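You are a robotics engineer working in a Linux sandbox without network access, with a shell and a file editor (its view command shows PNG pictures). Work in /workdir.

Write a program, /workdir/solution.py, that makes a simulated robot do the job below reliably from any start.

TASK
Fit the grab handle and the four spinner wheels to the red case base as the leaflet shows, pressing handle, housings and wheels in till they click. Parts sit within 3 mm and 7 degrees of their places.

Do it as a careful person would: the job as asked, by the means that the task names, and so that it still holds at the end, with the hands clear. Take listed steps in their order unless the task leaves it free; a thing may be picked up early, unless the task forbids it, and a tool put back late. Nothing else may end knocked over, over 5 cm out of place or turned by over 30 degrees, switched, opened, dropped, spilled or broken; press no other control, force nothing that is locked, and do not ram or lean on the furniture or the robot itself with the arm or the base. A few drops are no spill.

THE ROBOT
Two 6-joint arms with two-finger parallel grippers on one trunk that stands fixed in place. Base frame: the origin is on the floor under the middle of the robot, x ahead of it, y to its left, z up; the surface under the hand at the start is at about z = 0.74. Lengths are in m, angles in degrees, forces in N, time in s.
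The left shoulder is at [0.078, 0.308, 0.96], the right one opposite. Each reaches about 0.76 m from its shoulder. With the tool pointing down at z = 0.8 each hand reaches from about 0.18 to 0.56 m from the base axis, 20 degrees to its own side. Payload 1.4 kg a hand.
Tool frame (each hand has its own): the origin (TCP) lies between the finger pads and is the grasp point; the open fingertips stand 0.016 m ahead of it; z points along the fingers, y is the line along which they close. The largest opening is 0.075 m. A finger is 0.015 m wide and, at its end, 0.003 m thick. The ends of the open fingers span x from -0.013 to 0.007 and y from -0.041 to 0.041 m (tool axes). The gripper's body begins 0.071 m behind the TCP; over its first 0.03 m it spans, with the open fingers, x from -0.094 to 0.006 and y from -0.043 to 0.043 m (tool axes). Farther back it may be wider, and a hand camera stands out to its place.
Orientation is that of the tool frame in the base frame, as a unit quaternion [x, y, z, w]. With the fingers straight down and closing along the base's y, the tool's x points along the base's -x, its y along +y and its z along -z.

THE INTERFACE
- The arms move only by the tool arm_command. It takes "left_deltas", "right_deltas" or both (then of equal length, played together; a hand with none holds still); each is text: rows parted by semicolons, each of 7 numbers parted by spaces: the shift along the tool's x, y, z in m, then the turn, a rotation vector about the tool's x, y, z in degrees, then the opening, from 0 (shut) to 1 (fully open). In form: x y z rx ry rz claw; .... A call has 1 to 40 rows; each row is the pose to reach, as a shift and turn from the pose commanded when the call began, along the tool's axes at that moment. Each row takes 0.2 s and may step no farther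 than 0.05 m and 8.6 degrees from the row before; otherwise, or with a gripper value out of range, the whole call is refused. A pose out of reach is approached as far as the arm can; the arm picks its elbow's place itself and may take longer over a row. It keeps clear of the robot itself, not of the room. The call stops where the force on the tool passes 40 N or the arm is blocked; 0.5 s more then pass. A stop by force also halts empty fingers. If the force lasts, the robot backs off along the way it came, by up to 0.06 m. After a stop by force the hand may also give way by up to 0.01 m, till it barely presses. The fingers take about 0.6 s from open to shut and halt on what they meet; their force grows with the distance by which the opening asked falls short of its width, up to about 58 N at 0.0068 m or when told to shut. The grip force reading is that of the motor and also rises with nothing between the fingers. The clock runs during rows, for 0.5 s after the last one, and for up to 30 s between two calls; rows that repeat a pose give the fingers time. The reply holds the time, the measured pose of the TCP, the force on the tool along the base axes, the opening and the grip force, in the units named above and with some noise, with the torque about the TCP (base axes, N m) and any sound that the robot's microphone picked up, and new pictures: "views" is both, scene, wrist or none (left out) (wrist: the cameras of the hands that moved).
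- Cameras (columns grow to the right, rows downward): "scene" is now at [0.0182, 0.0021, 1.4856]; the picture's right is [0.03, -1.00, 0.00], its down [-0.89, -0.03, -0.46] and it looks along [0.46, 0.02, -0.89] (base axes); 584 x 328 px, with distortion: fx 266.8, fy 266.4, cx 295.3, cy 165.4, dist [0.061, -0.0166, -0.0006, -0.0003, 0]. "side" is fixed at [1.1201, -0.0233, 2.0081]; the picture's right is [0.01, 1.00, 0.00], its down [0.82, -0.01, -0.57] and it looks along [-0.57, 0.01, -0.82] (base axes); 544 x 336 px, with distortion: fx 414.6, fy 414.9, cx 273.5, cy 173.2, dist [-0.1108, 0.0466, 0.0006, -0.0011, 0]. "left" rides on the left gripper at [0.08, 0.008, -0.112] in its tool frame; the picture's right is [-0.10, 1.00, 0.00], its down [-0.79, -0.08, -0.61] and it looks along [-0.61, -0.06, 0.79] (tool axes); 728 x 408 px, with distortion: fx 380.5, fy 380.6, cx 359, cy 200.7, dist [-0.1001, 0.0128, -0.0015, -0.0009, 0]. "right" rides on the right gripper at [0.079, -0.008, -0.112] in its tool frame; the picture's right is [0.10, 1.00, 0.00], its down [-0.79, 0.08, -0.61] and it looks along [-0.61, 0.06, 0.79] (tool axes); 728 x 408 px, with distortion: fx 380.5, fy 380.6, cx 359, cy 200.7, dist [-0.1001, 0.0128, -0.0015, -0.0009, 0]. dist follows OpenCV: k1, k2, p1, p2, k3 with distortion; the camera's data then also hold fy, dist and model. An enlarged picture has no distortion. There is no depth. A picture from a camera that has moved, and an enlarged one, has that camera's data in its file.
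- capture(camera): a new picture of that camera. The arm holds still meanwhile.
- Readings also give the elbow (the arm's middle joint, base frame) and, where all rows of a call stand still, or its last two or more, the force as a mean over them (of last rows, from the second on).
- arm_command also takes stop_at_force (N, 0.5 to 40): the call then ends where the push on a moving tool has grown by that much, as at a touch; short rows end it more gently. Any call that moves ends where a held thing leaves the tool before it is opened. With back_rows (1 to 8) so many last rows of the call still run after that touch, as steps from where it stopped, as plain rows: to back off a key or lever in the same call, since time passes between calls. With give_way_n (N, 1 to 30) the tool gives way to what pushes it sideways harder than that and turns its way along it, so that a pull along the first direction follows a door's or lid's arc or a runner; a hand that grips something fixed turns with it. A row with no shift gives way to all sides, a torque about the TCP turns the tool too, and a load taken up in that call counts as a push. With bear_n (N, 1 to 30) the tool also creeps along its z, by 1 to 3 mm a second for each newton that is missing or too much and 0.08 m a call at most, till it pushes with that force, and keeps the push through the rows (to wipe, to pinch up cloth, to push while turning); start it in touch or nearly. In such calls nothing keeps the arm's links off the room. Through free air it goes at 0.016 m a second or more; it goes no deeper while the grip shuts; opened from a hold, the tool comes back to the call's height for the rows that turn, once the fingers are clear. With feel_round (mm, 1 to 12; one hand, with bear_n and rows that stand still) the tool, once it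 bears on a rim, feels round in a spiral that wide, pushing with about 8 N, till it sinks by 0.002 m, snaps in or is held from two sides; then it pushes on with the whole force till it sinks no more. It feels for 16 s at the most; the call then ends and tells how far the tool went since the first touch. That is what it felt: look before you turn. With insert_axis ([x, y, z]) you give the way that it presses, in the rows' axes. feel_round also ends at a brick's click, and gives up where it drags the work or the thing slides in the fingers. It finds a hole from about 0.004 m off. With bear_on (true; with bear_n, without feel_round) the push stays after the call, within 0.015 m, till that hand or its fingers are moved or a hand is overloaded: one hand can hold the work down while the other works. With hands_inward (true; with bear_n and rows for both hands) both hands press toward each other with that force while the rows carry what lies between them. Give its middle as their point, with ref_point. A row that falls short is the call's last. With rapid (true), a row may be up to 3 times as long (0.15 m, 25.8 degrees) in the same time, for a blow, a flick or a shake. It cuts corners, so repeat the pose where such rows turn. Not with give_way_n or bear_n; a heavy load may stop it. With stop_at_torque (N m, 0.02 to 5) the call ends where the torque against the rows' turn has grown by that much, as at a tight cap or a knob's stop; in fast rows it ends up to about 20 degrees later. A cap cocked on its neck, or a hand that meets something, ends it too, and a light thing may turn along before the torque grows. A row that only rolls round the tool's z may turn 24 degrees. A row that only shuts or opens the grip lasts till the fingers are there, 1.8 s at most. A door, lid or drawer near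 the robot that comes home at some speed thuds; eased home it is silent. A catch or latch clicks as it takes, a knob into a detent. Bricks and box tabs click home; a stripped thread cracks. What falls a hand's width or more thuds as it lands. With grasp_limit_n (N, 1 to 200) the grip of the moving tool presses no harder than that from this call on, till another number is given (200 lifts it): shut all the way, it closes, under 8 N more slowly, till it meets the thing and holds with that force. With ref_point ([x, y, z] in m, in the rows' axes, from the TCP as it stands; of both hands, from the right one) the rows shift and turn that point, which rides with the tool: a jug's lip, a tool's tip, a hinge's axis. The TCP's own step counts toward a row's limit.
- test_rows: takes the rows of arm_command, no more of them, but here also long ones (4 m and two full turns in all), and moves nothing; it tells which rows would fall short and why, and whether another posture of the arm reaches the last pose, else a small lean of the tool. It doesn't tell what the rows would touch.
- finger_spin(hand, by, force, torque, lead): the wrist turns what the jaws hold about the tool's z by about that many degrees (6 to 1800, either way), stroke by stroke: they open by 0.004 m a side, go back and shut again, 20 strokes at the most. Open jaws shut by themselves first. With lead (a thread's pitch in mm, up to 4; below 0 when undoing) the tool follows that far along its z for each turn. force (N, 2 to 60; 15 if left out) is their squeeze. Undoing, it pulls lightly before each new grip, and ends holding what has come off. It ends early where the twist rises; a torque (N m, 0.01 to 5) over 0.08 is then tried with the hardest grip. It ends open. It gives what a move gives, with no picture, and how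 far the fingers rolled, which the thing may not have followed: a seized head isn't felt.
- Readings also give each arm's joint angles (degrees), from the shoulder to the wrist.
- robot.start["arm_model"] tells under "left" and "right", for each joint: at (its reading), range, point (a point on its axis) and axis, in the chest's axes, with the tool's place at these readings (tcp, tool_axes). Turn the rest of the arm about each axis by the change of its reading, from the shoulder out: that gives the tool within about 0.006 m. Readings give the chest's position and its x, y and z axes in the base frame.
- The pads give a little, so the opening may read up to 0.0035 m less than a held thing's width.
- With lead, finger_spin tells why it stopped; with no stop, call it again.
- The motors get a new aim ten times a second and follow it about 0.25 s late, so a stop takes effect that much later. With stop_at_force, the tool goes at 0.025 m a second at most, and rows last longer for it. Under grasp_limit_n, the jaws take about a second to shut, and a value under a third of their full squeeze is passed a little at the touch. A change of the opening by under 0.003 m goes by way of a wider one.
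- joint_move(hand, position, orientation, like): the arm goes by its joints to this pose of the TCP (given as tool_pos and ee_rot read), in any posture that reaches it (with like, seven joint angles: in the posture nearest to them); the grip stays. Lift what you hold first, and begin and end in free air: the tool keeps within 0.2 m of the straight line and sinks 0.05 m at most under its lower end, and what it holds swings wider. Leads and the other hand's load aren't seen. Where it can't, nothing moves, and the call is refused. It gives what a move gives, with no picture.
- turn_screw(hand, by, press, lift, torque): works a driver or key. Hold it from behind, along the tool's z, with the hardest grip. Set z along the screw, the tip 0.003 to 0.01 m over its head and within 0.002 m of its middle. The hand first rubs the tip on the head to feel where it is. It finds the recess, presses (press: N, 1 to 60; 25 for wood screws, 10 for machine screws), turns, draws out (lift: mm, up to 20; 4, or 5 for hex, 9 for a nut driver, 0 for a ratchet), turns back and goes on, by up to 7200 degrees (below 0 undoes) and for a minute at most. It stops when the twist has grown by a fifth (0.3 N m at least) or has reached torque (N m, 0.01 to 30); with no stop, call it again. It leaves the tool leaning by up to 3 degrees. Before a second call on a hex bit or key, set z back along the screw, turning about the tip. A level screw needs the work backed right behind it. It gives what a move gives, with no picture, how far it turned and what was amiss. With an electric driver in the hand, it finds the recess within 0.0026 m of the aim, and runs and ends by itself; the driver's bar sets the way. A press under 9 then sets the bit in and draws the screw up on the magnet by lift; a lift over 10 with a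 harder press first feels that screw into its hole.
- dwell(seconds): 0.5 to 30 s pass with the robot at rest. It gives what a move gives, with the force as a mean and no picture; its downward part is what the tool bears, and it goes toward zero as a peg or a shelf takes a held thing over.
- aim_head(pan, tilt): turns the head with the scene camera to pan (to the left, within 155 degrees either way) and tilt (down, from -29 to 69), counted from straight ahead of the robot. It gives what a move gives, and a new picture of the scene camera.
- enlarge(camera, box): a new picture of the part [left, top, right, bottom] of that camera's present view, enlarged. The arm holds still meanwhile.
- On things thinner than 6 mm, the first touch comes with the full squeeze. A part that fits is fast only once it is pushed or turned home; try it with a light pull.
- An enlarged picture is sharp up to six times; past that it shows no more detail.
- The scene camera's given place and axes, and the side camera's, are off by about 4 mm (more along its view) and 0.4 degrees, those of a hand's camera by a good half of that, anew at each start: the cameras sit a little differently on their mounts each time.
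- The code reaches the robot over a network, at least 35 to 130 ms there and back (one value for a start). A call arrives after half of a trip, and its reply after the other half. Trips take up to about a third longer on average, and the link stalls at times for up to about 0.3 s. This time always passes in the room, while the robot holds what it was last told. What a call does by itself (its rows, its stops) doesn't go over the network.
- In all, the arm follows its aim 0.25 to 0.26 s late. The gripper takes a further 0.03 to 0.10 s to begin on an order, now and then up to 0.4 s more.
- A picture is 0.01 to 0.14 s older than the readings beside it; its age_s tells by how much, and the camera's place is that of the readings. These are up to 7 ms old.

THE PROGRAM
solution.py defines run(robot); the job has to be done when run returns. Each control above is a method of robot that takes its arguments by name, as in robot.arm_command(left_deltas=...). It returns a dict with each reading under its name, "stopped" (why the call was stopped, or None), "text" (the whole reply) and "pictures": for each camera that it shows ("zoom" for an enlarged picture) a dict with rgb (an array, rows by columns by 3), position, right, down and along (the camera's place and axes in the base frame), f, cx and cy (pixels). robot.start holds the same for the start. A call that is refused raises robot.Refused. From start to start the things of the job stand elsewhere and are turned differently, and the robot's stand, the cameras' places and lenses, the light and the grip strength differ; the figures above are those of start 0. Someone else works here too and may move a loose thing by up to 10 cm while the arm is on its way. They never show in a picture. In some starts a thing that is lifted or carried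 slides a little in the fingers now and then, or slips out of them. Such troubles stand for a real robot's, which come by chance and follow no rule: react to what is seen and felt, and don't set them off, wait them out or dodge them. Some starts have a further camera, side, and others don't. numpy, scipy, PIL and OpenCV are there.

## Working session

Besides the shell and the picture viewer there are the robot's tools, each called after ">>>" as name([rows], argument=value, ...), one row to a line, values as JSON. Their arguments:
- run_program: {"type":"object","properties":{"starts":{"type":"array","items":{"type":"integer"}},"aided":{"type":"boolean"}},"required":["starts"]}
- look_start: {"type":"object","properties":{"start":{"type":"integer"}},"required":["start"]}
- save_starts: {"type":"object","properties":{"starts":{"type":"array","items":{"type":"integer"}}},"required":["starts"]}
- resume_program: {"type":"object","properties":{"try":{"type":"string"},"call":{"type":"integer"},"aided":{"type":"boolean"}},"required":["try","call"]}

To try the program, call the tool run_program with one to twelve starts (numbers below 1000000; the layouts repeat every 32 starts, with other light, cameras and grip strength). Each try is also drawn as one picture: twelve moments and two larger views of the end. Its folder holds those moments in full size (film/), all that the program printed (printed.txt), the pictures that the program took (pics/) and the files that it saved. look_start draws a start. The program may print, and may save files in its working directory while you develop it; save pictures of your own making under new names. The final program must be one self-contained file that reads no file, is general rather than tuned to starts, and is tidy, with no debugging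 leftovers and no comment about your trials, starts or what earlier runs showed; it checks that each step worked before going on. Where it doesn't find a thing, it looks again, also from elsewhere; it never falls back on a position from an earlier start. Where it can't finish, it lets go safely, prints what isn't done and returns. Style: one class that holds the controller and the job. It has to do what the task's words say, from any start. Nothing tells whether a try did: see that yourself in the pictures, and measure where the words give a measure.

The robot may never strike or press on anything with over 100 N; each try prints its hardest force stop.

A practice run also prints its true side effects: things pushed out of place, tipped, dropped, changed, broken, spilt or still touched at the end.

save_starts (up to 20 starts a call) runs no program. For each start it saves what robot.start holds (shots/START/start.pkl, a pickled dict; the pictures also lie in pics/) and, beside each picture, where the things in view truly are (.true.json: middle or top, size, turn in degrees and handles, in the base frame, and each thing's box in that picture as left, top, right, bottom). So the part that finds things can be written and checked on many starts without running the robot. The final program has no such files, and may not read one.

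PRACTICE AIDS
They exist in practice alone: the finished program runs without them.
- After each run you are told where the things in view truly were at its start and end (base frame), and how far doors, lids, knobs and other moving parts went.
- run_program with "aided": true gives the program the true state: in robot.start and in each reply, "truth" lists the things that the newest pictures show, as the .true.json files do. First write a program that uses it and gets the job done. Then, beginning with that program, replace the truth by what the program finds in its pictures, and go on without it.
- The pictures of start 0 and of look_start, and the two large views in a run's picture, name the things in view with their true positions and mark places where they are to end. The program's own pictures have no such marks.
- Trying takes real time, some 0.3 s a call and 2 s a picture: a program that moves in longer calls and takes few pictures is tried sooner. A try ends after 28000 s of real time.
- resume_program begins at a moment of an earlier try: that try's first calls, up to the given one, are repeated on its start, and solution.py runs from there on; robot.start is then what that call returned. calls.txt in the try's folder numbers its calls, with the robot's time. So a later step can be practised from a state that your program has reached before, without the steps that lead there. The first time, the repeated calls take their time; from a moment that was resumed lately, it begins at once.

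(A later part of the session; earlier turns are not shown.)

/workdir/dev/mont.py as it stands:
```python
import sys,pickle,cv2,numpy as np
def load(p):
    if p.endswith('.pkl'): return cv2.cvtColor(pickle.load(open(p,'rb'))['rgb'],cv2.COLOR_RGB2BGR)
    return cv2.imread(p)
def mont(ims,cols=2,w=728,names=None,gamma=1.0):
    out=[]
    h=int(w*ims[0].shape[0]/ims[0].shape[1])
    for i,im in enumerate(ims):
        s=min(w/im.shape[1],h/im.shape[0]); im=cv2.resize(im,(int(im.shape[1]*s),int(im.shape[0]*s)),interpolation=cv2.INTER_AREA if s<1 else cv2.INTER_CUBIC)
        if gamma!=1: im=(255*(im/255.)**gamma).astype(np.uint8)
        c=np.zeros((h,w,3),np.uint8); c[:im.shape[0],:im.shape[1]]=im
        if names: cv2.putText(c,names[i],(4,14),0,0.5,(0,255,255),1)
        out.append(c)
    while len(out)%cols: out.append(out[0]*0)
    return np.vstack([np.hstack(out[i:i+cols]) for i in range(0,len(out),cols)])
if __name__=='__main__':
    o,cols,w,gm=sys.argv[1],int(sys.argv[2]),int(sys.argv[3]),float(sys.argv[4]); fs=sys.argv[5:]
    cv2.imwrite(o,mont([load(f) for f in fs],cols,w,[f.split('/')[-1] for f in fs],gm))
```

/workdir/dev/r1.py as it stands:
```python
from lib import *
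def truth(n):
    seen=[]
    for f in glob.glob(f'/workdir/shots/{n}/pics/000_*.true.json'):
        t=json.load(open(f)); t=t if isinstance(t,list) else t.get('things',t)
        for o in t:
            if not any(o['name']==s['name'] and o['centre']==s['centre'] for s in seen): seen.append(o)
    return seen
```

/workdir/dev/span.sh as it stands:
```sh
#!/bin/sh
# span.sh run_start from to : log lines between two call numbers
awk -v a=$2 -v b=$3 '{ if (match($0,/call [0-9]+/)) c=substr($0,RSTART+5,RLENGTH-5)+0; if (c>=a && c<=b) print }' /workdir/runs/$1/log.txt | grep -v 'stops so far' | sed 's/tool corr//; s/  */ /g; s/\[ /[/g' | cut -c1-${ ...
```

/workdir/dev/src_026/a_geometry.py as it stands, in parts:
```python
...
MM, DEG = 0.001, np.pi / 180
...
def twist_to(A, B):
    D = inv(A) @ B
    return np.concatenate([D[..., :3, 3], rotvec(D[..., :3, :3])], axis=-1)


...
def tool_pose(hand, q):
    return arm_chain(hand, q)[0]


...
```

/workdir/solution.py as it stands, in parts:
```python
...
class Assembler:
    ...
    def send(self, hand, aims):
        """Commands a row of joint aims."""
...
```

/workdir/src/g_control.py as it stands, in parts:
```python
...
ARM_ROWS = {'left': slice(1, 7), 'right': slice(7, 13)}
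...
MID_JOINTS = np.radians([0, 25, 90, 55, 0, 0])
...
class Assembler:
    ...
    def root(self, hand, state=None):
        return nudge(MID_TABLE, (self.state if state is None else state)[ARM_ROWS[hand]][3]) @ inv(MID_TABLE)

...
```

```bash
cd /workdir && dev/span.sh 027_start47 458 490 190; grep -E "^(46[5-9]|47[0-9]) " runs/027_start47/trace.txt; python3 dev/a3.py 027_start47 471 472 | cut -c1-500; echo; dev/span.sh 027_start43 680 775 190 | grep -v " off "
```

```text
SURVEY s116 call 466 clock 603 real 1020 cpu 151 (+2.5) missing [] ba0.45 le0.78 st0.68 st0.62 wh0.46 wh0.45 wh0.41 wh0.40
PLAN skew 0 wheel fork right (0.247 -0.054 0.812) up 0 risk 1.3 tilt 0 cpu 0.6
 look w117 call 469 right [60 7 109 66 0 -100]
 base 0.55 n613 [-5.2 -2.2 0.6 -0.1 0.1 0. ]
 part 0.48 n192 [-0.5 -0.6 0.4 -0.6 0.5 0.5]
 grip w24.6 open 38.6 tilt 1 [0. 11.6 44.5]
 look w118 call 471 right [59 9 118 54 0 -101]
 part 0.48 n213 [-0.3 -0.8 -0.6 -0.5 0.5 -0.2]
 trim 0.7 in 0
 trim 0.7 in 0
 STOPPED stopped in row 1 (right hand): the force on the tool passed its limit at 40 N (the readings are from after the stop); the commanded pose is now the measured one call 473
SETBACK call 473 RuntimeError: the right arm stopped: stopped in row 1 (right hand): the force on the tool passed its limit at 40 N (the readings are from after the stop); the commanded pose
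 opening 28.8 -> 28.6 call 475
SURVEY s119 call 486 clock 632 real 1054 cpu 157 (+3.0) missing [] ba0.48 le0.78 st0.67 st0.62 wh0.45 wh0.45 wh0.41 wh0.40
PLAN skew 0 wheel fork right (0.251 -0.057 0.812) up 0 risk 3.2 tilt 0 cpu 0.8
 look w120 call 488 right [53 19 97 65 0 -16]
 base 0.53 n594 [-1.2 -0.7 0.4 0.1 -0.3 -0.2]
 part 0.44 n169 [-0.1 0.7 1.9 -0.5 -0. 0.8]
 grip w13.0 open 27.0 tilt 1 [0. 7. 26.]
 look w121 call 490 right [53 21 105 54 0 -17]
 part 0.46 n189 [0.1 -0.4 -1.3 0.8 -0. -0. ]
 trim 0.8 in 0
 trim 0.8 in 0
468 r 59.64 6.41 108.64 66.04 0.07 -99.8 60.01 7.02 108.38 66.25 0.69 -100.23 59.72 6.68 108.81 65.85 0.42 -99.71 59.53 6.65 108.81 65.85 0.38 -99.7
470 r 58.83 8.66 117.82 53.91 -0.14 -101.13 59.23 9.21 118.16 53.42 -0.53 -100.82 58.91 8.76 117.55 54.08 -0.1 -101.0 58.72 8.74 117.55 54.08 -0.06 -101.01
472 r 59.19 10.98 121.68 47.17 -0.6 -100.57 59.58 11.51 122.08 46.64 -0.98 -100.27 59.31 10.9 121.51 47.51 -0.4 -100.8 59.12 10.88 121.52 47.51 -0.35 -100.81
476 r 59.1 6.02 114.65 58.98 -0.6 -100.78 58.55 5.19 114.35 59.24 -0.58 -101.21 58.8 6.12 114.82 58.9 -0.6 -101.0 58.99 6.14 114.81 58.91 -0.6 -100.99
479 r -40.47 -34.25 135.1 41.12 -3.55 2.49 -41.04 -35.11 135.55 40.5 -3.94 2.8 -40.8 -34.73 135.16 40.9 -4.2 2.4 -40.61 -34.71 135.17 40.9 -4.24 2.39
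471 470 q [  58.38    9.31  117.54   52.45    0.64 -100.51] offsets [-0.32  0.61 -0.02 -1.63  0.7   0.4 ] tcp [0.247, -0.068, 0.883] lag [ 0.32  0.45  0.61 -0.66 -0.43  0.18]
  w 0.039 finger h 126.7 finger c [(43, [-31.0, 31.0, -21.0]), (45, [-35.0, 33.0, -28.0])] body [(52, [-91.0, 50.0, -58.0], np.float64(0.0)), (52, [-74.0, 50.0, -58.0], np.float64(0.0)), (52, [-91.0, 24.0, -58.0], np.float64(0.0))] table [(200, [-91.0, 50.0, -58.0])]
  w 0.025 finger h 126.7 finger c [(46, [-31.0, 24.0, -21.0]), (47, [-35.0, 26.0, -28.0])] body [(52, [-91.0, 42.0, -58.0], np.float64(0.0)), (52, [-74.0, 42.0, -58.0], np.float64(0.0)), (52, [-91.0, 17.0, -58.0], np.float64(0.0))] table [(200, [-91.0, 42.0, -58.0])]
472 472 q [  58.78   11.45  121.51   45.86    0.35 -100.31] offsets [-0.32  0.61 -0.02 -1.63  0.7   0.4 ] tcp [0.247, -0.068, 0.857] lag [ 0.27  0.61  0.57 -0.87 -0.58  0.53]
  w 0.039 finger h 100.8 finger c [(30, [-4.0, -21.0, 16.0]), (30, [-4.0, -23.0, 16.0])] body [(27, [-91.0, 49.0, -58.0], np.float64(0.0)), (27, [-74.0, 49.0, -58.0], np.float64(0.0)), (27, [-91.0, 23.0, -58.0], np.float64(0.0))] table [(173, [-91.0, 49.0, -58.0])]
  w 0.025 finger h 100.9 finger c [(30, [-4.0, -13.0, 16.0]), (30, [-4.0, -16.0, 16.0])] body [(27, [-91.0, 42.0, -58.0], np.float64(0.0)), (27, [-74.0, 42.0, -58.0], np.float64(0.0)), (27, [-91.0, 16.0, -58.0], np.float64(0.0))] table [(173, [-91.0, 42.0, -58.0])]

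SURVEY s156 call 680 clock 939 real 1562 cpu 330 (+2.3) missing [] ba0.47 le0.71 st0.70 st0.62 wh0.47 wh0.40
PLAN skew 0 twin wheel right (0.643 -0.074 0.765) up 1 risk 6.1 tilt 47 cpu 0.9
 look w157 call 682 right [20 47 84 -9 6 14]
 part 0.59 n457 [-0.5 -0.7 -0.5 -1.4 0.1 -0.3]
 grip w50.0 open 64.0 tilt 47 [9. -1.1 4.1]
 look w158 call 684 right [21 51 85 -13 4 14]
 part 0.51 n561 [-0.6 0. -0.3 0.8 -0. -0. ]
 trim 2.2 in 0
 trim 0.7 in 2
 opening 0.0 -> 48.9 call 688
 look w159 call 691 right [21 51 77 -5 5 14]
 held 0.53 n608 [-0.6 0.6 0.5 0.1 -0.4 0.1]
STATION (0.315 0.244 0.844) seat final onward 0.0 tilt 44 call 691
 STOPPED stopped in row 20 (right hand): the arm was blocked; the commanded pose is now the measured one call 692
SETBACK call 692 RuntimeError: the right arm stopped: stopped in row 20 (right hand): the arm was blocked; the commanded pose is now the measured one 
 STOPPED stopped in row 1 (right hand): the arm was blocked; the commanded pose is now the measured one call 693
SURVEY s160 call 700 clock 970 real 1606 cpu 336 (+2.5) missing [] ba0.46 le0.72 st0.69 st0.62 wh0.47
 look w161 call 701 right [-11 6 117 46 -2 -10]
 held 0.57 n608 [-0. 0. 0. -0.1 -0.1 -0. ]
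STATION (0.313 0.020 0.844) seat final onward 0.0 tilt 44 call 701
 look w162 call 703 right [50 5 118 10 24 -29]
 held 0.52 n608 [0. 0. -0. 0.3 0. 0.1]
 base 0.51 n597 [-1.1 2.2 -0.2 -0.2 -0.1 0.5]
 look w163 call 705 right [50 8 122 3 24 -29]
 held 0.52 n608 [0. -0. -0. 0.2 -0. -0.1]
 base 0.51 n498 [-0.9 -0.2 0.4 0.1 0. -0.1]
 trim 0.9 in 3
 look w164 call 710 right [50 8 125 -2 23 -29]
 held 0.52 n608 [-0. -0. -0. 0.1 0. -0. ]
 base 0.50 n460 [-0.4 -0.2 0.5 -0. -0.1 0.1]
 trim 1.1 in 0
 trim 0.6 in 0
 look w165 call 713 right [50 11 126 -6 23 -29]
 held 0.53 n609 [-0. 0. 0. -0.3 -0. 0. ]
 base 0.48 n356 [0.1 -0.6 0.6 0.1 0.1 -0.1]
 trim 1.2 in 0
 press 5
 HEARD snap call 716
 opening 57.0 -> 57.1 call 718
 look w166 call 720 right [48 5 125 3 25 -31]
 base 0.49 n493 [-0.3 0.3 -1.1 -0.1 -0.1 0.1]
 part 0.58 n511 [0.8 0.4 -0.5 0.4 0.3 0.6]
CHECKED twin wheel done swivel 0.5 [2 2 1 2 1]
SURVEY s167 call 728 clock 1012 real 1684 cpu 353 (+2.9) missing [] ba0.48 le0.71 st0.69 st0.62 wh0.47
PLAN skew 0 twin wheel right (0.466 -0.303 0.760) up 91 risk 11.4 tilt 45 cpu 0.4
 look w168 call 730 right [26 48 86 58 -42 -53]
 part 0.60 n366 [2.1 6.9 0.4 0.5 -0.7 0. ]
 grip w50.0 open 64.0 tilt 45 [-17.5 -2.1 3.7]
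 look w169 call 732 right [26 54 89 50 -41 -54]
 part 0.63 n471 [-0.4 1. -1.1 0.2 0.1 0.1]
 trim 1.3 in 0
 trim 1.2 in 2
 opening 0.0 -> 48.9 call 736
 look w170 call 739 right [23 48 92 52 -42 -56]
 held 0.64 n460 [5.3 1.4 0.6 -0.5 0.1 -0.7]
STATION (0.315 0.244 0.844) seat final onward 0.0 tilt 47 call 739
 look w171 call 741 right [60 47 57 29 29 -12]
 held 0.59 n458 [0.2 0. -0.1 0.4 0.2 0. ]
 base 0.03 n454 [-0. 0. -0. -0. 0. 0.]
 base 0.03 n533 [-0. 0. -0. -0. 0. 0.]
 base 0.04 n528 try8 [-0. 0. -0. -0. 0. 0.]
SETBACK call 741 RuntimeError: the base isn't where it was 
SURVEY s172 call 751 clock 1049 real 1745 cpu 361 (+2.6) missing [] ba0.47 le0.72 st0.69 st0.62
 look w173 call 752 right [-11 7 116 47 -2 -10]
 held 0.62 n458 [-0.1 0. 0. 0.2 -0. 0. ]
STATION (0.315 0.244 0.844) seat final onward 0.0 tilt 47 call 752
 look w174 call 754 right [69 35 80 8 3 -25]
 held 0.62 n420 [0.4 1.3 -1.9 -0.1 1.6 2. ]
 base 0.54 n324 [-0.5 2.1 0.5 -0.1 0.7 -0.3]
 look w175 call 756 right [68 35 88 -2 4 -24]
 held 0.60 n420 [0. 0. 0. -0.2 -0. 0.1]
 base 0.55 n579 [1.3 -1.4 -0.1 0.1 -0.2 -0.1]
 trim 1.5 in 3
 look w176 call 761 right [69 36 89 -5 4 -24]
 held 0.60 n419 [-0. 0. 0. 0.5 -0. 0. ]
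 base 0.55 n519 [1.2 -0.7 -0.5 0.3 -0.1 0.2]
 trim 2.4 in 0
 trim 1.0 in 1
 look w177 call 763 right [69 36 89 -6 4 -24]
 held 0.60 n419 [0. 0. -0. -0. -0. -0.]
 base 0.56 n531 [0.4 -0.5 -0.1 0.1 0. 0. ]
 trim 0.8 in 0
 STOPPED stopped in row 1 (right hand): the arm was blocked; the commanded pose is now the measured one call 764
SETBACK call 764 RuntimeError: the right arm stopped: stopped in row 1 (right hand): the arm was blocked; the commanded pose is now the measured one 
 STOPPED stopped in row 1 (right hand): the arm was blocked; the commanded pose is now the measured one call 765
SURVEY s178 call 772 clock 1083 real 1818 cpu 376 (+2.7) missing [] ba0.47 le0.71 st0.69 st0.63
 look w179 call 773 right [-11 7 117 46 -2 -9]
 held 0.65 n418 [-0. -0. -0.1 -0.1 0.3 -0.2]
STATION (0.274 -0.096 0.765) table relay onward 4.3 tilt 49 call 773
 look w180 call 775 right [27 26 121 41 43 -94]
 held 0.62 n389 [0.4 0.1 -0.2 -0. 0.4 0.2]
 trim 0.5 in 1
```

```bash
cd /workdir && grep -E "^(69[0-4]|74[0-3]|75[3-9]|76[0-7]) " runs/027_start43/trace.txt; grep -n "TEXT" runs/027_start43/log.txt | cut -c1-250; sed -n 690,696p runs/027_start43/calls.txt;  ls runs/027_start43/film; python3 dev/mont.py /tmp/m.png 3 520 1 runs/027_start43/w171.jpg runs/027_start43/w174.jpg runs/027_start43/w177.jpg runs/027_start43/s172.jpg runs/027_start47/w118.jpg runs/027_start47/w120.jpg
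```

```text
690 r 20.4 50.77 77.0 -4.5 5.26 14.07 20.78 49.77 76.43 -4.19 5.55 13.82 20.52 51.08 77.47 -4.52 5.3 14.0 20.38 51.15 77.49 -4.53 5.22 14.03
694 r -10.9 6.81 116.59 46.74 -2.24 -9.32 -11.05 5.72 117.25 46.1 -2.7 -8.91 -10.88 6.34 116.77 46.42 -2.19 -9.6 -10.76 6.42 116.75 46.43 -2.1 -9.63
740 r 60.36 46.49 58.06 27.67 29.04 -11.84 60.71 45.47 58.42 27.23 29.46 -11.28 60.41 47.19 57.39 28.7 28.9 -11.7 60.27 47.26 57.37 28.71 28.81 -11.72
743 r 60.26 47.8 48.54 37.62 28.89 -11.72 60.41 48.57 48.1 37.95 28.9 -11.7 60.37 47.32 50.03 37.12 28.89 -11.6 60.34 47.26 50.05 37.11 28.89 -11.59
753 r 68.86 35.06 78.98 8.8 2.75 -24.64 69.21 35.83 79.49 8.36 3.23 -24.88 69.19 35.04 79.99 8.48 2.9 -24.5 69.17 34.97 80.01 8.49 2.81 -24.48
755 r 68.28 34.96 87.7 -2.9 3.86 -23.69 67.89 35.75 88.21 -3.26 4.31 -23.13 68.06 34.9 87.81 -2.19 4.09 -23.6 68.18 34.83 87.79 -2.18 4.01 -23.62
757 r 68.47 35.98 88.7 -5.02 3.72 -23.33 68.78 36.77 89.18 -5.56 3.19 -22.77 68.44 35.98 88.68 -4.21 3.71 -23.1 68.31 35.91 88.66 -4.19 3.8 -23.12
758 r 68.31 35.91 88.66 -4.99 4.22 -23.39 68.78 36.77 89.18 -5.74 4.67 -23.66 68.51 35.95 88.78 -4.5 4.3 -23.4 68.38 35.88 88.76 -4.49 4.21 -23.38
759 r 68.38 35.88 88.76 -5.12 3.99 -23.38 68.78 36.77 89.18 -5.86 3.47 -23.66 68.52 35.99 89.17 -5.32 4.01 -23.4 68.4 35.92 89.17 -5.3 4.1 -23.38
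760 r 68.4 35.92 89.17 -5.76 4.1 -23.65 68.78 36.77 89.18 -6.51 3.47 -23.92 68.51 36.02 89.14 -5.34 4.0 -23.5 68.39 35.95 89.14 -5.33 4.09 -23.48
762 r 68.36 35.96 89.14 -5.95 4.38 -23.85 68.78 36.77 89.18 -6.69 4.79 -24.13 68.59 36.04 89.16 -5.92 4.3 -23.6 68.46 35.97 89.16 -5.9 4.24 -23.57
766 r -10.94 6.6 117.07 46.07 -2.16 -9.25 -10.59 7.39 117.55 45.33 -2.69 -8.68 -10.75 6.63 117.36 45.53 -2.13 -9.21 -10.87 6.56 117.34 45.54 -2.04 -9.24
690 956.3 s arm_command
691 956.4 s enlarge
692 962.2 s arm_command
693 963.6 s arm_command
694 969.9 s arm_command
695 969.9 s enlarge
696 970.0 s enlarge
00_0s.png
01_52s.png
02_77s.png
03_153s.png
04_232s.png
05_290s.png
06_380s.png
07_477s.png
08_597s.png
09_767s.png
10_947s.png
11_1164s.png
```

View /tmp/m.png

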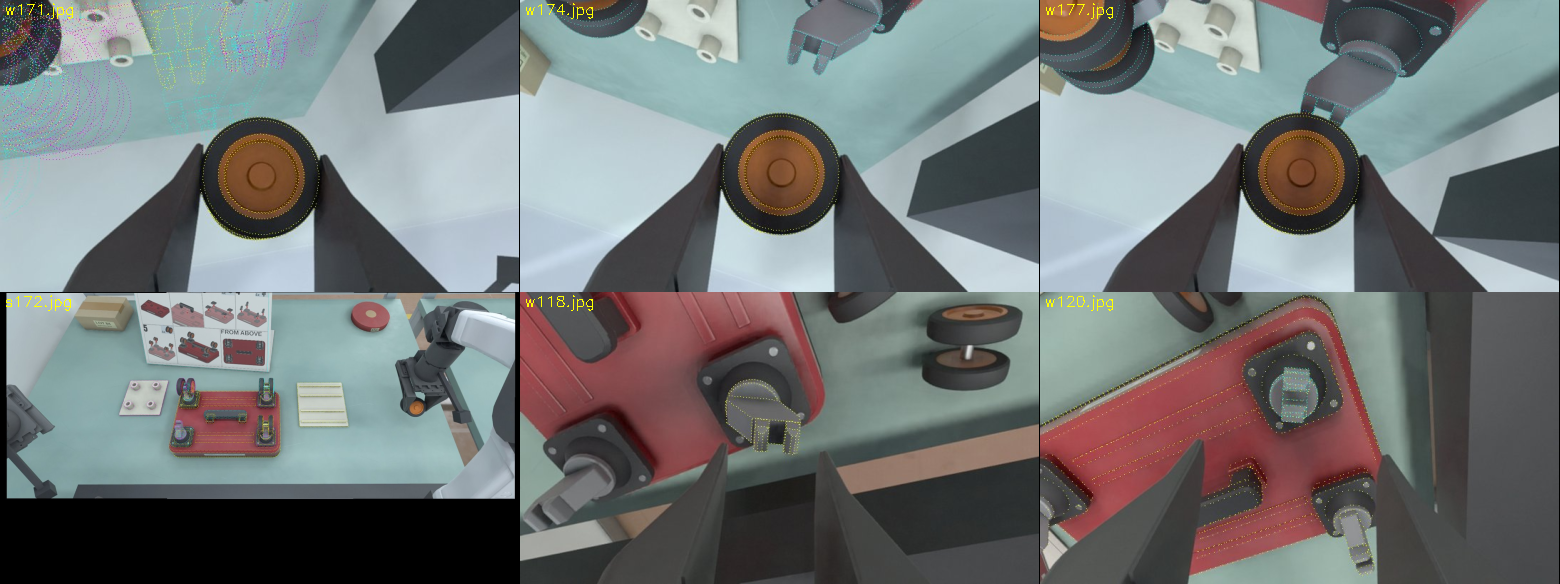

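```bash
cd /workdir && cp solution.py /tmp/sol_027.py && python3 - <<'E'
code='\n\n'.join(open(f).read() for f in sorted(__import__('glob').glob('/workdir/src/[a-z]_*.py')))
code+='''
def run(robot):
    def show(r,tag): print(tag,[l for l in r['text'].split('\\n') if l.startswith(('right','stop','heard')) or not l.startswith(('left','chest','head'))])
    print(robot.start.get('text',''))
    s=Assembler(robot); s.opening['right']=0
    s.aim['right']=np.radians([68.78,36.77,89.18,-6.69,4.79,-24.13])
    show(robot.dwell(seconds=1),'dwell')
    robot.aim_head(pan=-25,tilt=50)
    robot.aim_head(pan=-70,tilt=50)
    try: robot.capture(camera='side')
    except Exception as e: print(e)
    try: s.send('right',(s.aim['right']+np.radians([0,0.9,0,0,0,0]))[None])
    except Exception as e: print(e)
    show(s.reading,'after')
    robot.aim_head(pan=0,tilt=56)
'''
open('/workdir/solution.py','w').write(code)
E
```

```text
(no output)
```

>>> resume_program(try="027_start43", call=763)

```text
start 43: the program ran to its end; ended at 1080 s after 6 calls; force stops 0; side effects: cb wheel0 is still touched; picture: runs/028_start43/film.png
truly, at the start (base frame, m): red case base middle [0.355, 0.13, 0.767], turned -90.0 degrees; wheel fork middle [0.53, 0.283, 0.754], turned -68.0 degrees; wheel fork middle [0.518, 0.164, 0.754], turned -160.0 degrees; wheel fork middle [0.344, 0.533, 0.753], turned 113.0 degrees; wheel fork middle [0.22, 0.232, 0.754], turned -146.0 degrees; swivel housing middle [0.206, 0.082, 0.754], turned 137.0 degrees; twin wheel middle [0.22, -0.107, 0.765], turned 161.0 degrees; swivel housing middle [0.231, 0.463, 0.754], turned 12.0 degrees; twin wheel middle [0.638, -0.077, 0.765], turned -163.0 degrees; swivel housing middle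 [0.326, 0.394, 0.754], turned -90.0 degrees; twin wheel middle [0.381, -0.154, 0.771], turned -90.0 degrees; swivel housing middle [0.209, 0.347, 0.754], turned -167.0 degrees; twin wheel middle [0.496, -0.039, 0.765], turned -44.0 degrees; grab handle middle [0.289, -0.105, 0.758], turned -92.0 degrees; wheel stand middle [0.425, -0.15, 0.745], turned -90.0 degrees; fork stand middle [0.45, 0.405, 0.752], turned -90.0 degrees
truly, at the end (base frame, m): red case base middle [0.355, 0.131, 0.766], turned -90.0 degrees; wheel fork middle [0.417, 0.243, 0.823], turned -90.0 degrees; wheel fork middle [0.303, 0.242, 0.823], turned -91.0 degrees; wheel fork middle [0.302, 0.018, 0.823], turned -91.0 degrees; wheel fork middle [0.417, 0.018, 0.823], turned -91.0 degrees; swivel housing middle [0.298, 0.019, 0.798], turned 180.0 degrees; twin wheel middle [0.31, 0.241, 0.867], turned -90.0 degrees; swivel housing middle [0.412, 0.018, 0.798], turned 180.0 degrees; twin wheel middle [0.311, 0.018, 0.844], turned -90.0 degrees; swivel housing middle [0.413, 0.242, 0.798], turned 90.0 degrees; twin wheel middle [0.426, 0.242, 0.844], turned -90.0 degrees; swivel housing middle [0.299, 0.243, 0.798], turned -90.0 degrees; twin wheel middle [0.425, 0.018, 0.844], turned -91.0 degrees; grab handle middle [0.355, 0.131, 0.803], turned -90.0 degrees; fork stand middle [0.45, 0.405, 0.752], turned -90.0 degrees; leaflet middle [0.658, 0.213, 0.873], turned -95.0 degrees
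1.29 times; it has an f, cx and cy of its own
dwell ['clock: 1074.7', 'right_tool_pos: [0.2842, 0.2572, 0.9278]', 'right_ee_rot: [0.635, -0.584, -0.223, -0.454]', 'right_contact_force: [0.2, -0.3, 0.8]', 'right_mean force: [-0.24, -0.75, 0.22]', 'right_ft_torque: [-0.02, 0.03, -0.05]', 'right_width: 0.0489', 'right_grasp_force: 50.1', 'right_joint angles: [68.6, 36.0, 0.0, 89.2, -5.9, 85.7, -23.6]', 'right_elbow: [0.1258, -0.1371, 1.1739]', 'stops so far: 2']
after ['clock: 1078.4', 'right_tool_pos: [0.2834, 0.2569, 0.918]', 'right_ee_rot: [0.639, -0.586, -0.223, -0.447]', 'right_contact_force: [-1.3, -1.8, -0.3]', 'right_ft_torque: [-0.01, 0.0, -0.05]', 'right_width: 0.0489', 'right_grasp_force: 49.8', 'right_joint angles: [68.5, 37.0, 0.0, 89.3, -6.1, 85.3, -23.7]', 'right_elbow: [0.124, -0.1365, 1.1699]', "right joints allow a turn about the tool's z of: [140.0, -90.0]", 'stops so far: 2']
```

```bash
cd /workdir && cp /tmp/sol_027.py solution.py; ls runs/028_start43/pics | grep png; dev/span.sh 027_start43 762 765 190; python3 - <<'E'
import cv2,glob,numpy as np
fs=sorted(glob.glob('/workdir/runs/028_start43/pics/*.png'))
ims=[cv2.resize(cv2.imread(f),(780,438)) for f in fs][-4:]
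while len(ims)<4: ims.append(ims[0]*0)
cv2.imwrite('/tmp/m.png',np.vstack([np.hstack(ims[:2]),np.hstack(ims[2:])]))
E
```

```text
806_zoom.png
808_scene.png
809_scene.png
810_side.png
812_scene.png
 look w177 call 763 right [69 36 89 -6 4 -24]
 held 0.60 n419 [0. 0. -0. -0. -0. -0.]
 base 0.56 n531 [0.4 -0.5 -0.1 0.1 0. 0. ]
 trim 0.8 in 0
 off [-0.4 0.1 33.1 -0.2 1. 0.2]
 STOPPED stopped in row 1 (right hand): the arm was blocked; the commanded pose is now the measured one call 764
SETBACK call 764 RuntimeError: the right arm stopped: stopped in row 1 (right hand): the arm was blocked; the commanded pose is now the measured one 
 STOPPED stopped in row 1 (right hand): the arm was blocked; the commanded pose is now the measured one call 765
```

View /tmp/m.png

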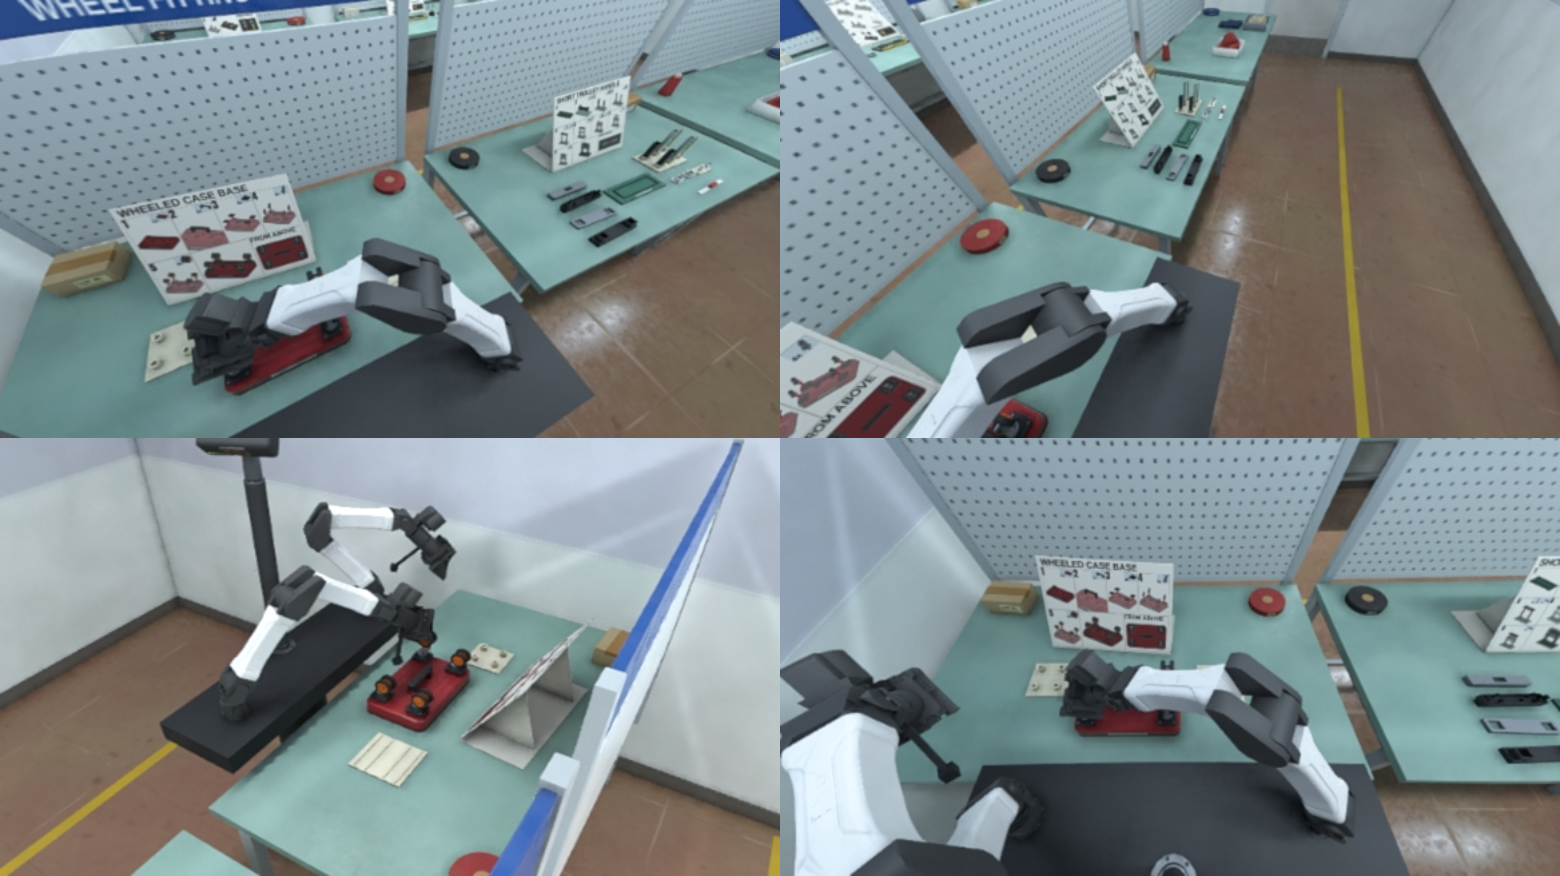

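```bash
cd /workdir && grep -l "was blocked" runs/0[12]*/log.txt | tr '\n' ' '; cat > dev/a5.py <<'E'
from lib2 import *
import re
for run in sorted(glob.glob('/workdir/runs/02[3467]_start*')):
    ps=sorted(glob.glob(run+'/state*.pk')); d=pickle.load(gzip.open(ps[-1])); s=Assembler.__new__(Assembler); s.state=d['state']
    out={}
    for l in open(run+'/trace.txt'):
        r=l.split(); h='left' if r[1]=='l' else 'right'; a=np.radians(np.array(r[2:],float)).reshape(4,6)
        off,gain=s.state[ARM_ROWS[h]][:2]; T=s.root(h)@tool_pose(h,a[3]+off+gain*(a[3]-MID_JOINTS)); N=tool_pose(h,a[1])
        t=twist_to(N,T); out.setdefault(h,[]).append((round(norm(t[:3])*1e3),int(r[0]),round(norm(t[3:])/DEG)))
    print(run[14:],{h[0]:sorted(v)[-3:] for h,v in out.items()},re.findall(r'STOPPED.*blocked.*call (\d+)',open(run+'/log.txt').read()))
E
python3 dev/a5.py
```

```text
runs/013_start3/log.txt runs/014_start1/log.txt runs/023_start6/log.txt runs/027_start43/log.txt 023_start0 {'l': [(28, 303, 5), (28, 455, 2), (30, 314, 4)], 'r': [(23, 705, 3), (23, 706, 3), (24, 704, 3)]} []
023_start11 {'l': [(114, 701, 28), (114, 724, 27), (121, 703, 27)], 'r': [(60, 38, 8), (65, 43, 10), (77, 40, 9)]} []
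023_start13 {'l': [(20, 142, 2), (26, 414, 5), (50, 432, 10)], 'r': [(28, 585, 4), (29, 629, 4), (31, 628, 4)]} []
023_start15 {'l': [(15, 14, 5), (15, 34, 4), (15, 36, 4)], 'r': [(31, 56, 2), (212, 60, 54), (279, 58, 12)]} []
023_start4 {'l': [(26, 254, 2), (26, 745, 3), (27, 744, 4)], 'r': [(26, 688, 4), (27, 716, 7), (29, 42, 6)]} []
023_start6 {'l': [(36, 364, 6), (37, 574, 7), (50, 548, 9)], 'r': [(25, 972, 4), (27, 774, 6), (33, 814, 6)]} ['812']
023_start7 {'l': [(31, 386, 7), (48, 707, 8), (48, 708, 8)], 'r': [(27, 67, 5), (27, 750, 6), (32, 751, 6)]} []
023_start9 {'l': [(28, 623, 5), (38, 498, 5), (39, 499, 5)], 'r': [(19, 597, 3), (24, 598, 3), (27, 422, 4)]} []
024_start11 {'l': [(27, 825, 4), (28, 970, 6), (29, 971, 6)], 'r': [(53, 868, 13), (54, 22, 12), (54, 867, 13)]} []
024_start15 {'l': [(22, 312, 5), (27, 624, 5), (29, 623, 5)], 'r': [(19, 429, 1), (19, 446, 1), (20, 430, 0)]} []
024_start3 {'l': [(36, 535, 5), (39, 3, 6), (39, 370, 6)], 'r': [(29, 316, 5), (29, 687, 4), (30, 682, 5)]} []
024_start32 {'l': [(26, 413, 5), (27, 297, 5), (27, 317, 5)], 'r': [(21, 585, 1), (21, 586, 1), (22, 587, 2)]} []
024_start39 {'l': [(35, 246, 6), (36, 200, 7), (36, 693, 6)], 'r': [(25, 66, 6), (26, 423, 4), (30, 422, 4)]} []
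024_start6 {'l': [(29, 238, 5), (40, 38, 7), (42, 280, 7)], 'r': [(28, 643, 5), (28, 648, 6), (30, 492, 4)]} []
026_start16 {'l': [(25, 637, 4), (26, 483, 6), (27, 279, 5)], 'r': [(22, 388, 5), (22, 451, 5), (30, 404, 7)]} []
026_start17 {'l': [(28, 365, 7), (35, 42, 8), (37, 41, 8)], 'r': [(23, 651, 2), (24, 539, 2), (24, 646, 2)]} []
026_start18 {'l': [(25, 629, 6), (26, 132, 6), (26, 133, 7)], 'r': [(21, 565, 7), (21, 641, 6), (22, 639, 5)]} []
026_start19 {'l': [(23, 42, 2), (23, 206, 3), (24, 41, 2)], 'r': [(25, 645, 4), (26, 632, 5), (30, 583, 6)]} []
026_start20 {'l': [(19, 412, 2), (21, 196, 2), (25, 388, 1)], 'r': [(156, 505, 9), (167, 508, 10), (186, 507, 10)]} []
026_start21 {'l': [(20, 186, 1), (21, 182, 3), (22, 543, 2)], 'r': [(29, 439, 4), (30, 487, 4), (32, 445, 4)]} []
026_start22 {'l': [(18, 353, 2), (18, 564, 3), (18, 565, 3)], 'r': [(20, 701, 3), (21, 699, 3), (21, 723, 2)]} []
026_start23 {'l': [(18, 263, 2), (18, 408, 2), (19, 409, 2)], 'r': [(19, 586, 3), (20, 152, 4), (20, 153, 5)]} []
027_start33 {'l': [(25, 708, 3), (27, 263, 4), (36, 490, 5)], 'r': [(24, 74, 5), (24, 560, 4), (27, 558, 4)]} []
027_start34 {'l': [(30, 206, 4), (32, 458, 3), (34, 459, 4)], 'r': [(32, 623, 6), (32, 625, 6), (32, 635, 6)]} []
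027_start37 {'l': [(19, 337, 4), (19, 340, 4), (19, 344, 5)], 'r': [(21, 615, 4), (23, 402, 3), (29, 403, 4)]} []
027_start43 {'l': [(24, 799, 4), (27, 621, 6), (28, 622, 7)], 'r': [(64, 762, 11), (65, 690, 13), (69, 740, 13)]} ['692', '693', '764', '765']
027_start47 {'l': [(23, 139, 4), (27, 140, 4), (27, 344, 6)], 'r': [(16, 648, 1), (17, 240, 1), (18, 649, 1)]} []
027_start53 {'l': [(26, 289, 2), (26, 505, 1), (27, 504, 1)], 'r': [(20, 387, 4), (21, 382, 3), (25, 381, 4)]} []
027_start54 {'l': [(16, 43, 2), (17, 223, 2), (19, 338, 2)], 'r': [(20, 643, 2), (21, 475, 3), (26, 382, 4)]} []
027_start55 {'l': [(27, 193, 1), (27, 201, 1), (27, 352, 2)], 'r': [(25, 632, 4), (26, 553, 4), (27, 410, 4)]} []
```

```bash
cd /workdir && dev/span.sh 026_start20 495 525 230 | grep -v " off "; grep -E "^(50[2-9]|51[0-2]) " runs/026_start20/trace.txt; grep -c TEXT runs/02[467]*/log.txt | grep -v ":0"; grep -h TEXT runs/02[467]*/log.txt | sed 's/.*(row [0-9]*: //; s/;.*//' | sort | uniq -c
```

```text
 look w118 call 495 right [12 17 134 45 27 100]
 part 0.43 n207 [-1.8 1. -0. -2.4 0.3 -1.3]
 grip w10.0 open 20.0 tilt 27 [-3.3 -11.9 -11.9]
 look w119 call 497 right [14 25 137 32 26 103]
 part 0.45 n272 [1.4 0.3 0.1 0.6 -0.1 0.5]
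 trim 1.1 in 0
 trim 1.0 in 1
 opening 0.0 -> 8.4 call 500
 look w120 call 503 right [16 19 137 38 27 106]
 held 0.46 n297 [0.4 0.6 -0.7 0.3 0.3 0.7] | 0.46 n298 [0.2 0.3 -0.3 -0.5 0. 0.1] | 0.46 n298 [0.2 0.3 -0.3 -0.5 0. 0.1] | 0.46 n298 [0.2 0.3 -0.3 -0.5 0. 0.1]
STATION (0.261 -0.287 0.754) table relay onward 7.8 tilt 27 call 503
 TEXT call 505 right hand out of reach, approached as far as the arm can: row 4 (row 4: joint 4 at its end (1 is at the shoulder); short by 0.01 m and 7.0 degrees)
 look w121 call 506 right [25 12 106 87 -9 -53]
 held 0.48 n298 [0.2 -0.2 0.1 0. -0.1 -0.2]
 TEXT call 507 right hand out of reach, approached as far as the arm can: row 1 (row 1: joint 4 at its end (1 is at the shoulder); short by 0.034 m and 1.0 degrees)
 TEXT call 508 right hand out of reach, approached as far as the arm can: row 1 (row 1: joint 4 at its end (1 is at the shoulder); short by 0.023 m and 0.0 degrees)
 trim 62.3 in 1 [-11.7 1.8 186.5 0.2 -2.3 -6.5] lag [0.8 12.4 30.2 -41. -2. -6.4] [3.7, 1.6, 0.6]
SETBACK call 508 RuntimeError: can't get down to the table 
 TEXT call 509 right hand out of reach, approached as far as the arm can: row 1 (row 1: joint 4 at its end (1 is at the shoulder); short by 0.013 m and 1.0 degrees)
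 TEXT call 510 right hand out of reach, approached as far as the arm can: row 1 (row 1: joint 4 at its end (1 is at the shoulder); short by 0.01 m and 1.0 degrees)
SURVEY s122 call 518 clock 732 real 983 cpu 209 (+2.4) missing [] ba0.50 le0.78 st0.67 st0.65 wh0.46 wh0.46 wh0.42 wh0.48
 look w123 call 519 right [-12 19 104 59 1 -12]
 held 0.48 n299 [-0.1 0. -0. 0.2 0.2 -0.1]
STATION (0.267 -0.289 0.754) table relay onward 7.9 tilt 26 call 519
 look w124 call 521 right [15 37 110 61 -3 -42]
 held 0.50 n299 [0. -0.4 0.2 -0.3 -0. 0.1]
 trim 0.3 in 0
 opening 17.0 -> 16.3 call 525
502 r 15.88 18.75 136.84 38.14 26.54 105.52 15.6 18.11 136.06 38.73 27.06 105.03 15.78 18.83 136.66 37.95 26.57 105.51 15.86 18.83 136.66 37.95 26.52 105.55
505 r 25.38 30.3 121.72 53.89 -11.05 -59.45 25.69 30.82 122.03 53.5 -10.56 -59.01 24.93 12.19 105.56 87.08 -9.49 -53.3 24.83 12.19 105.56 87.09 -9.44 -53.26
507 r 25.44 35.43 122.64 47.57 -11.11 -59.36 25.88 35.95 122.95 47.18 -11.34 -59.85 24.93 12.21 105.53 87.11 -9.47 -53.29 24.84 12.21 105.53 87.11 -9.41 -53.25
508 r 25.39 22.75 136.86 46.59 -11.31 -59.31 25.86 23.27 137.17 46.21 -11.54 -59.8 25.11 10.91 106.98 87.17 -9.49 -53.4 25.02 10.92 106.99 87.17 -9.44 -53.36
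510 r 25.21 9.65 99.37 96.2 -9.53 -53.44 24.92 8.99 98.6 88.64 -9.49 -53.92 25.11 10.39 106.97 87.29 -9.51 -53.4 25.19 10.39 106.96 87.29 -9.51 -53.36
512 r -11.15 18.75 104.19 59.11 0.48 -11.35 -11.44 19.27 103.41 58.72 1.0 -10.88 -11.52 18.54 104.37 58.63 0.68 -11.6 -11.57 18.54 104.37 58.62 0.63 -11.64
runs/024_start11/log.txt:9
runs/026_start20/log.txt:5
runs/027_start53/log.txt:1
      5 joint 4 at its end (1 is at the shoulder)
     10 the arm would meet the robot's body
```

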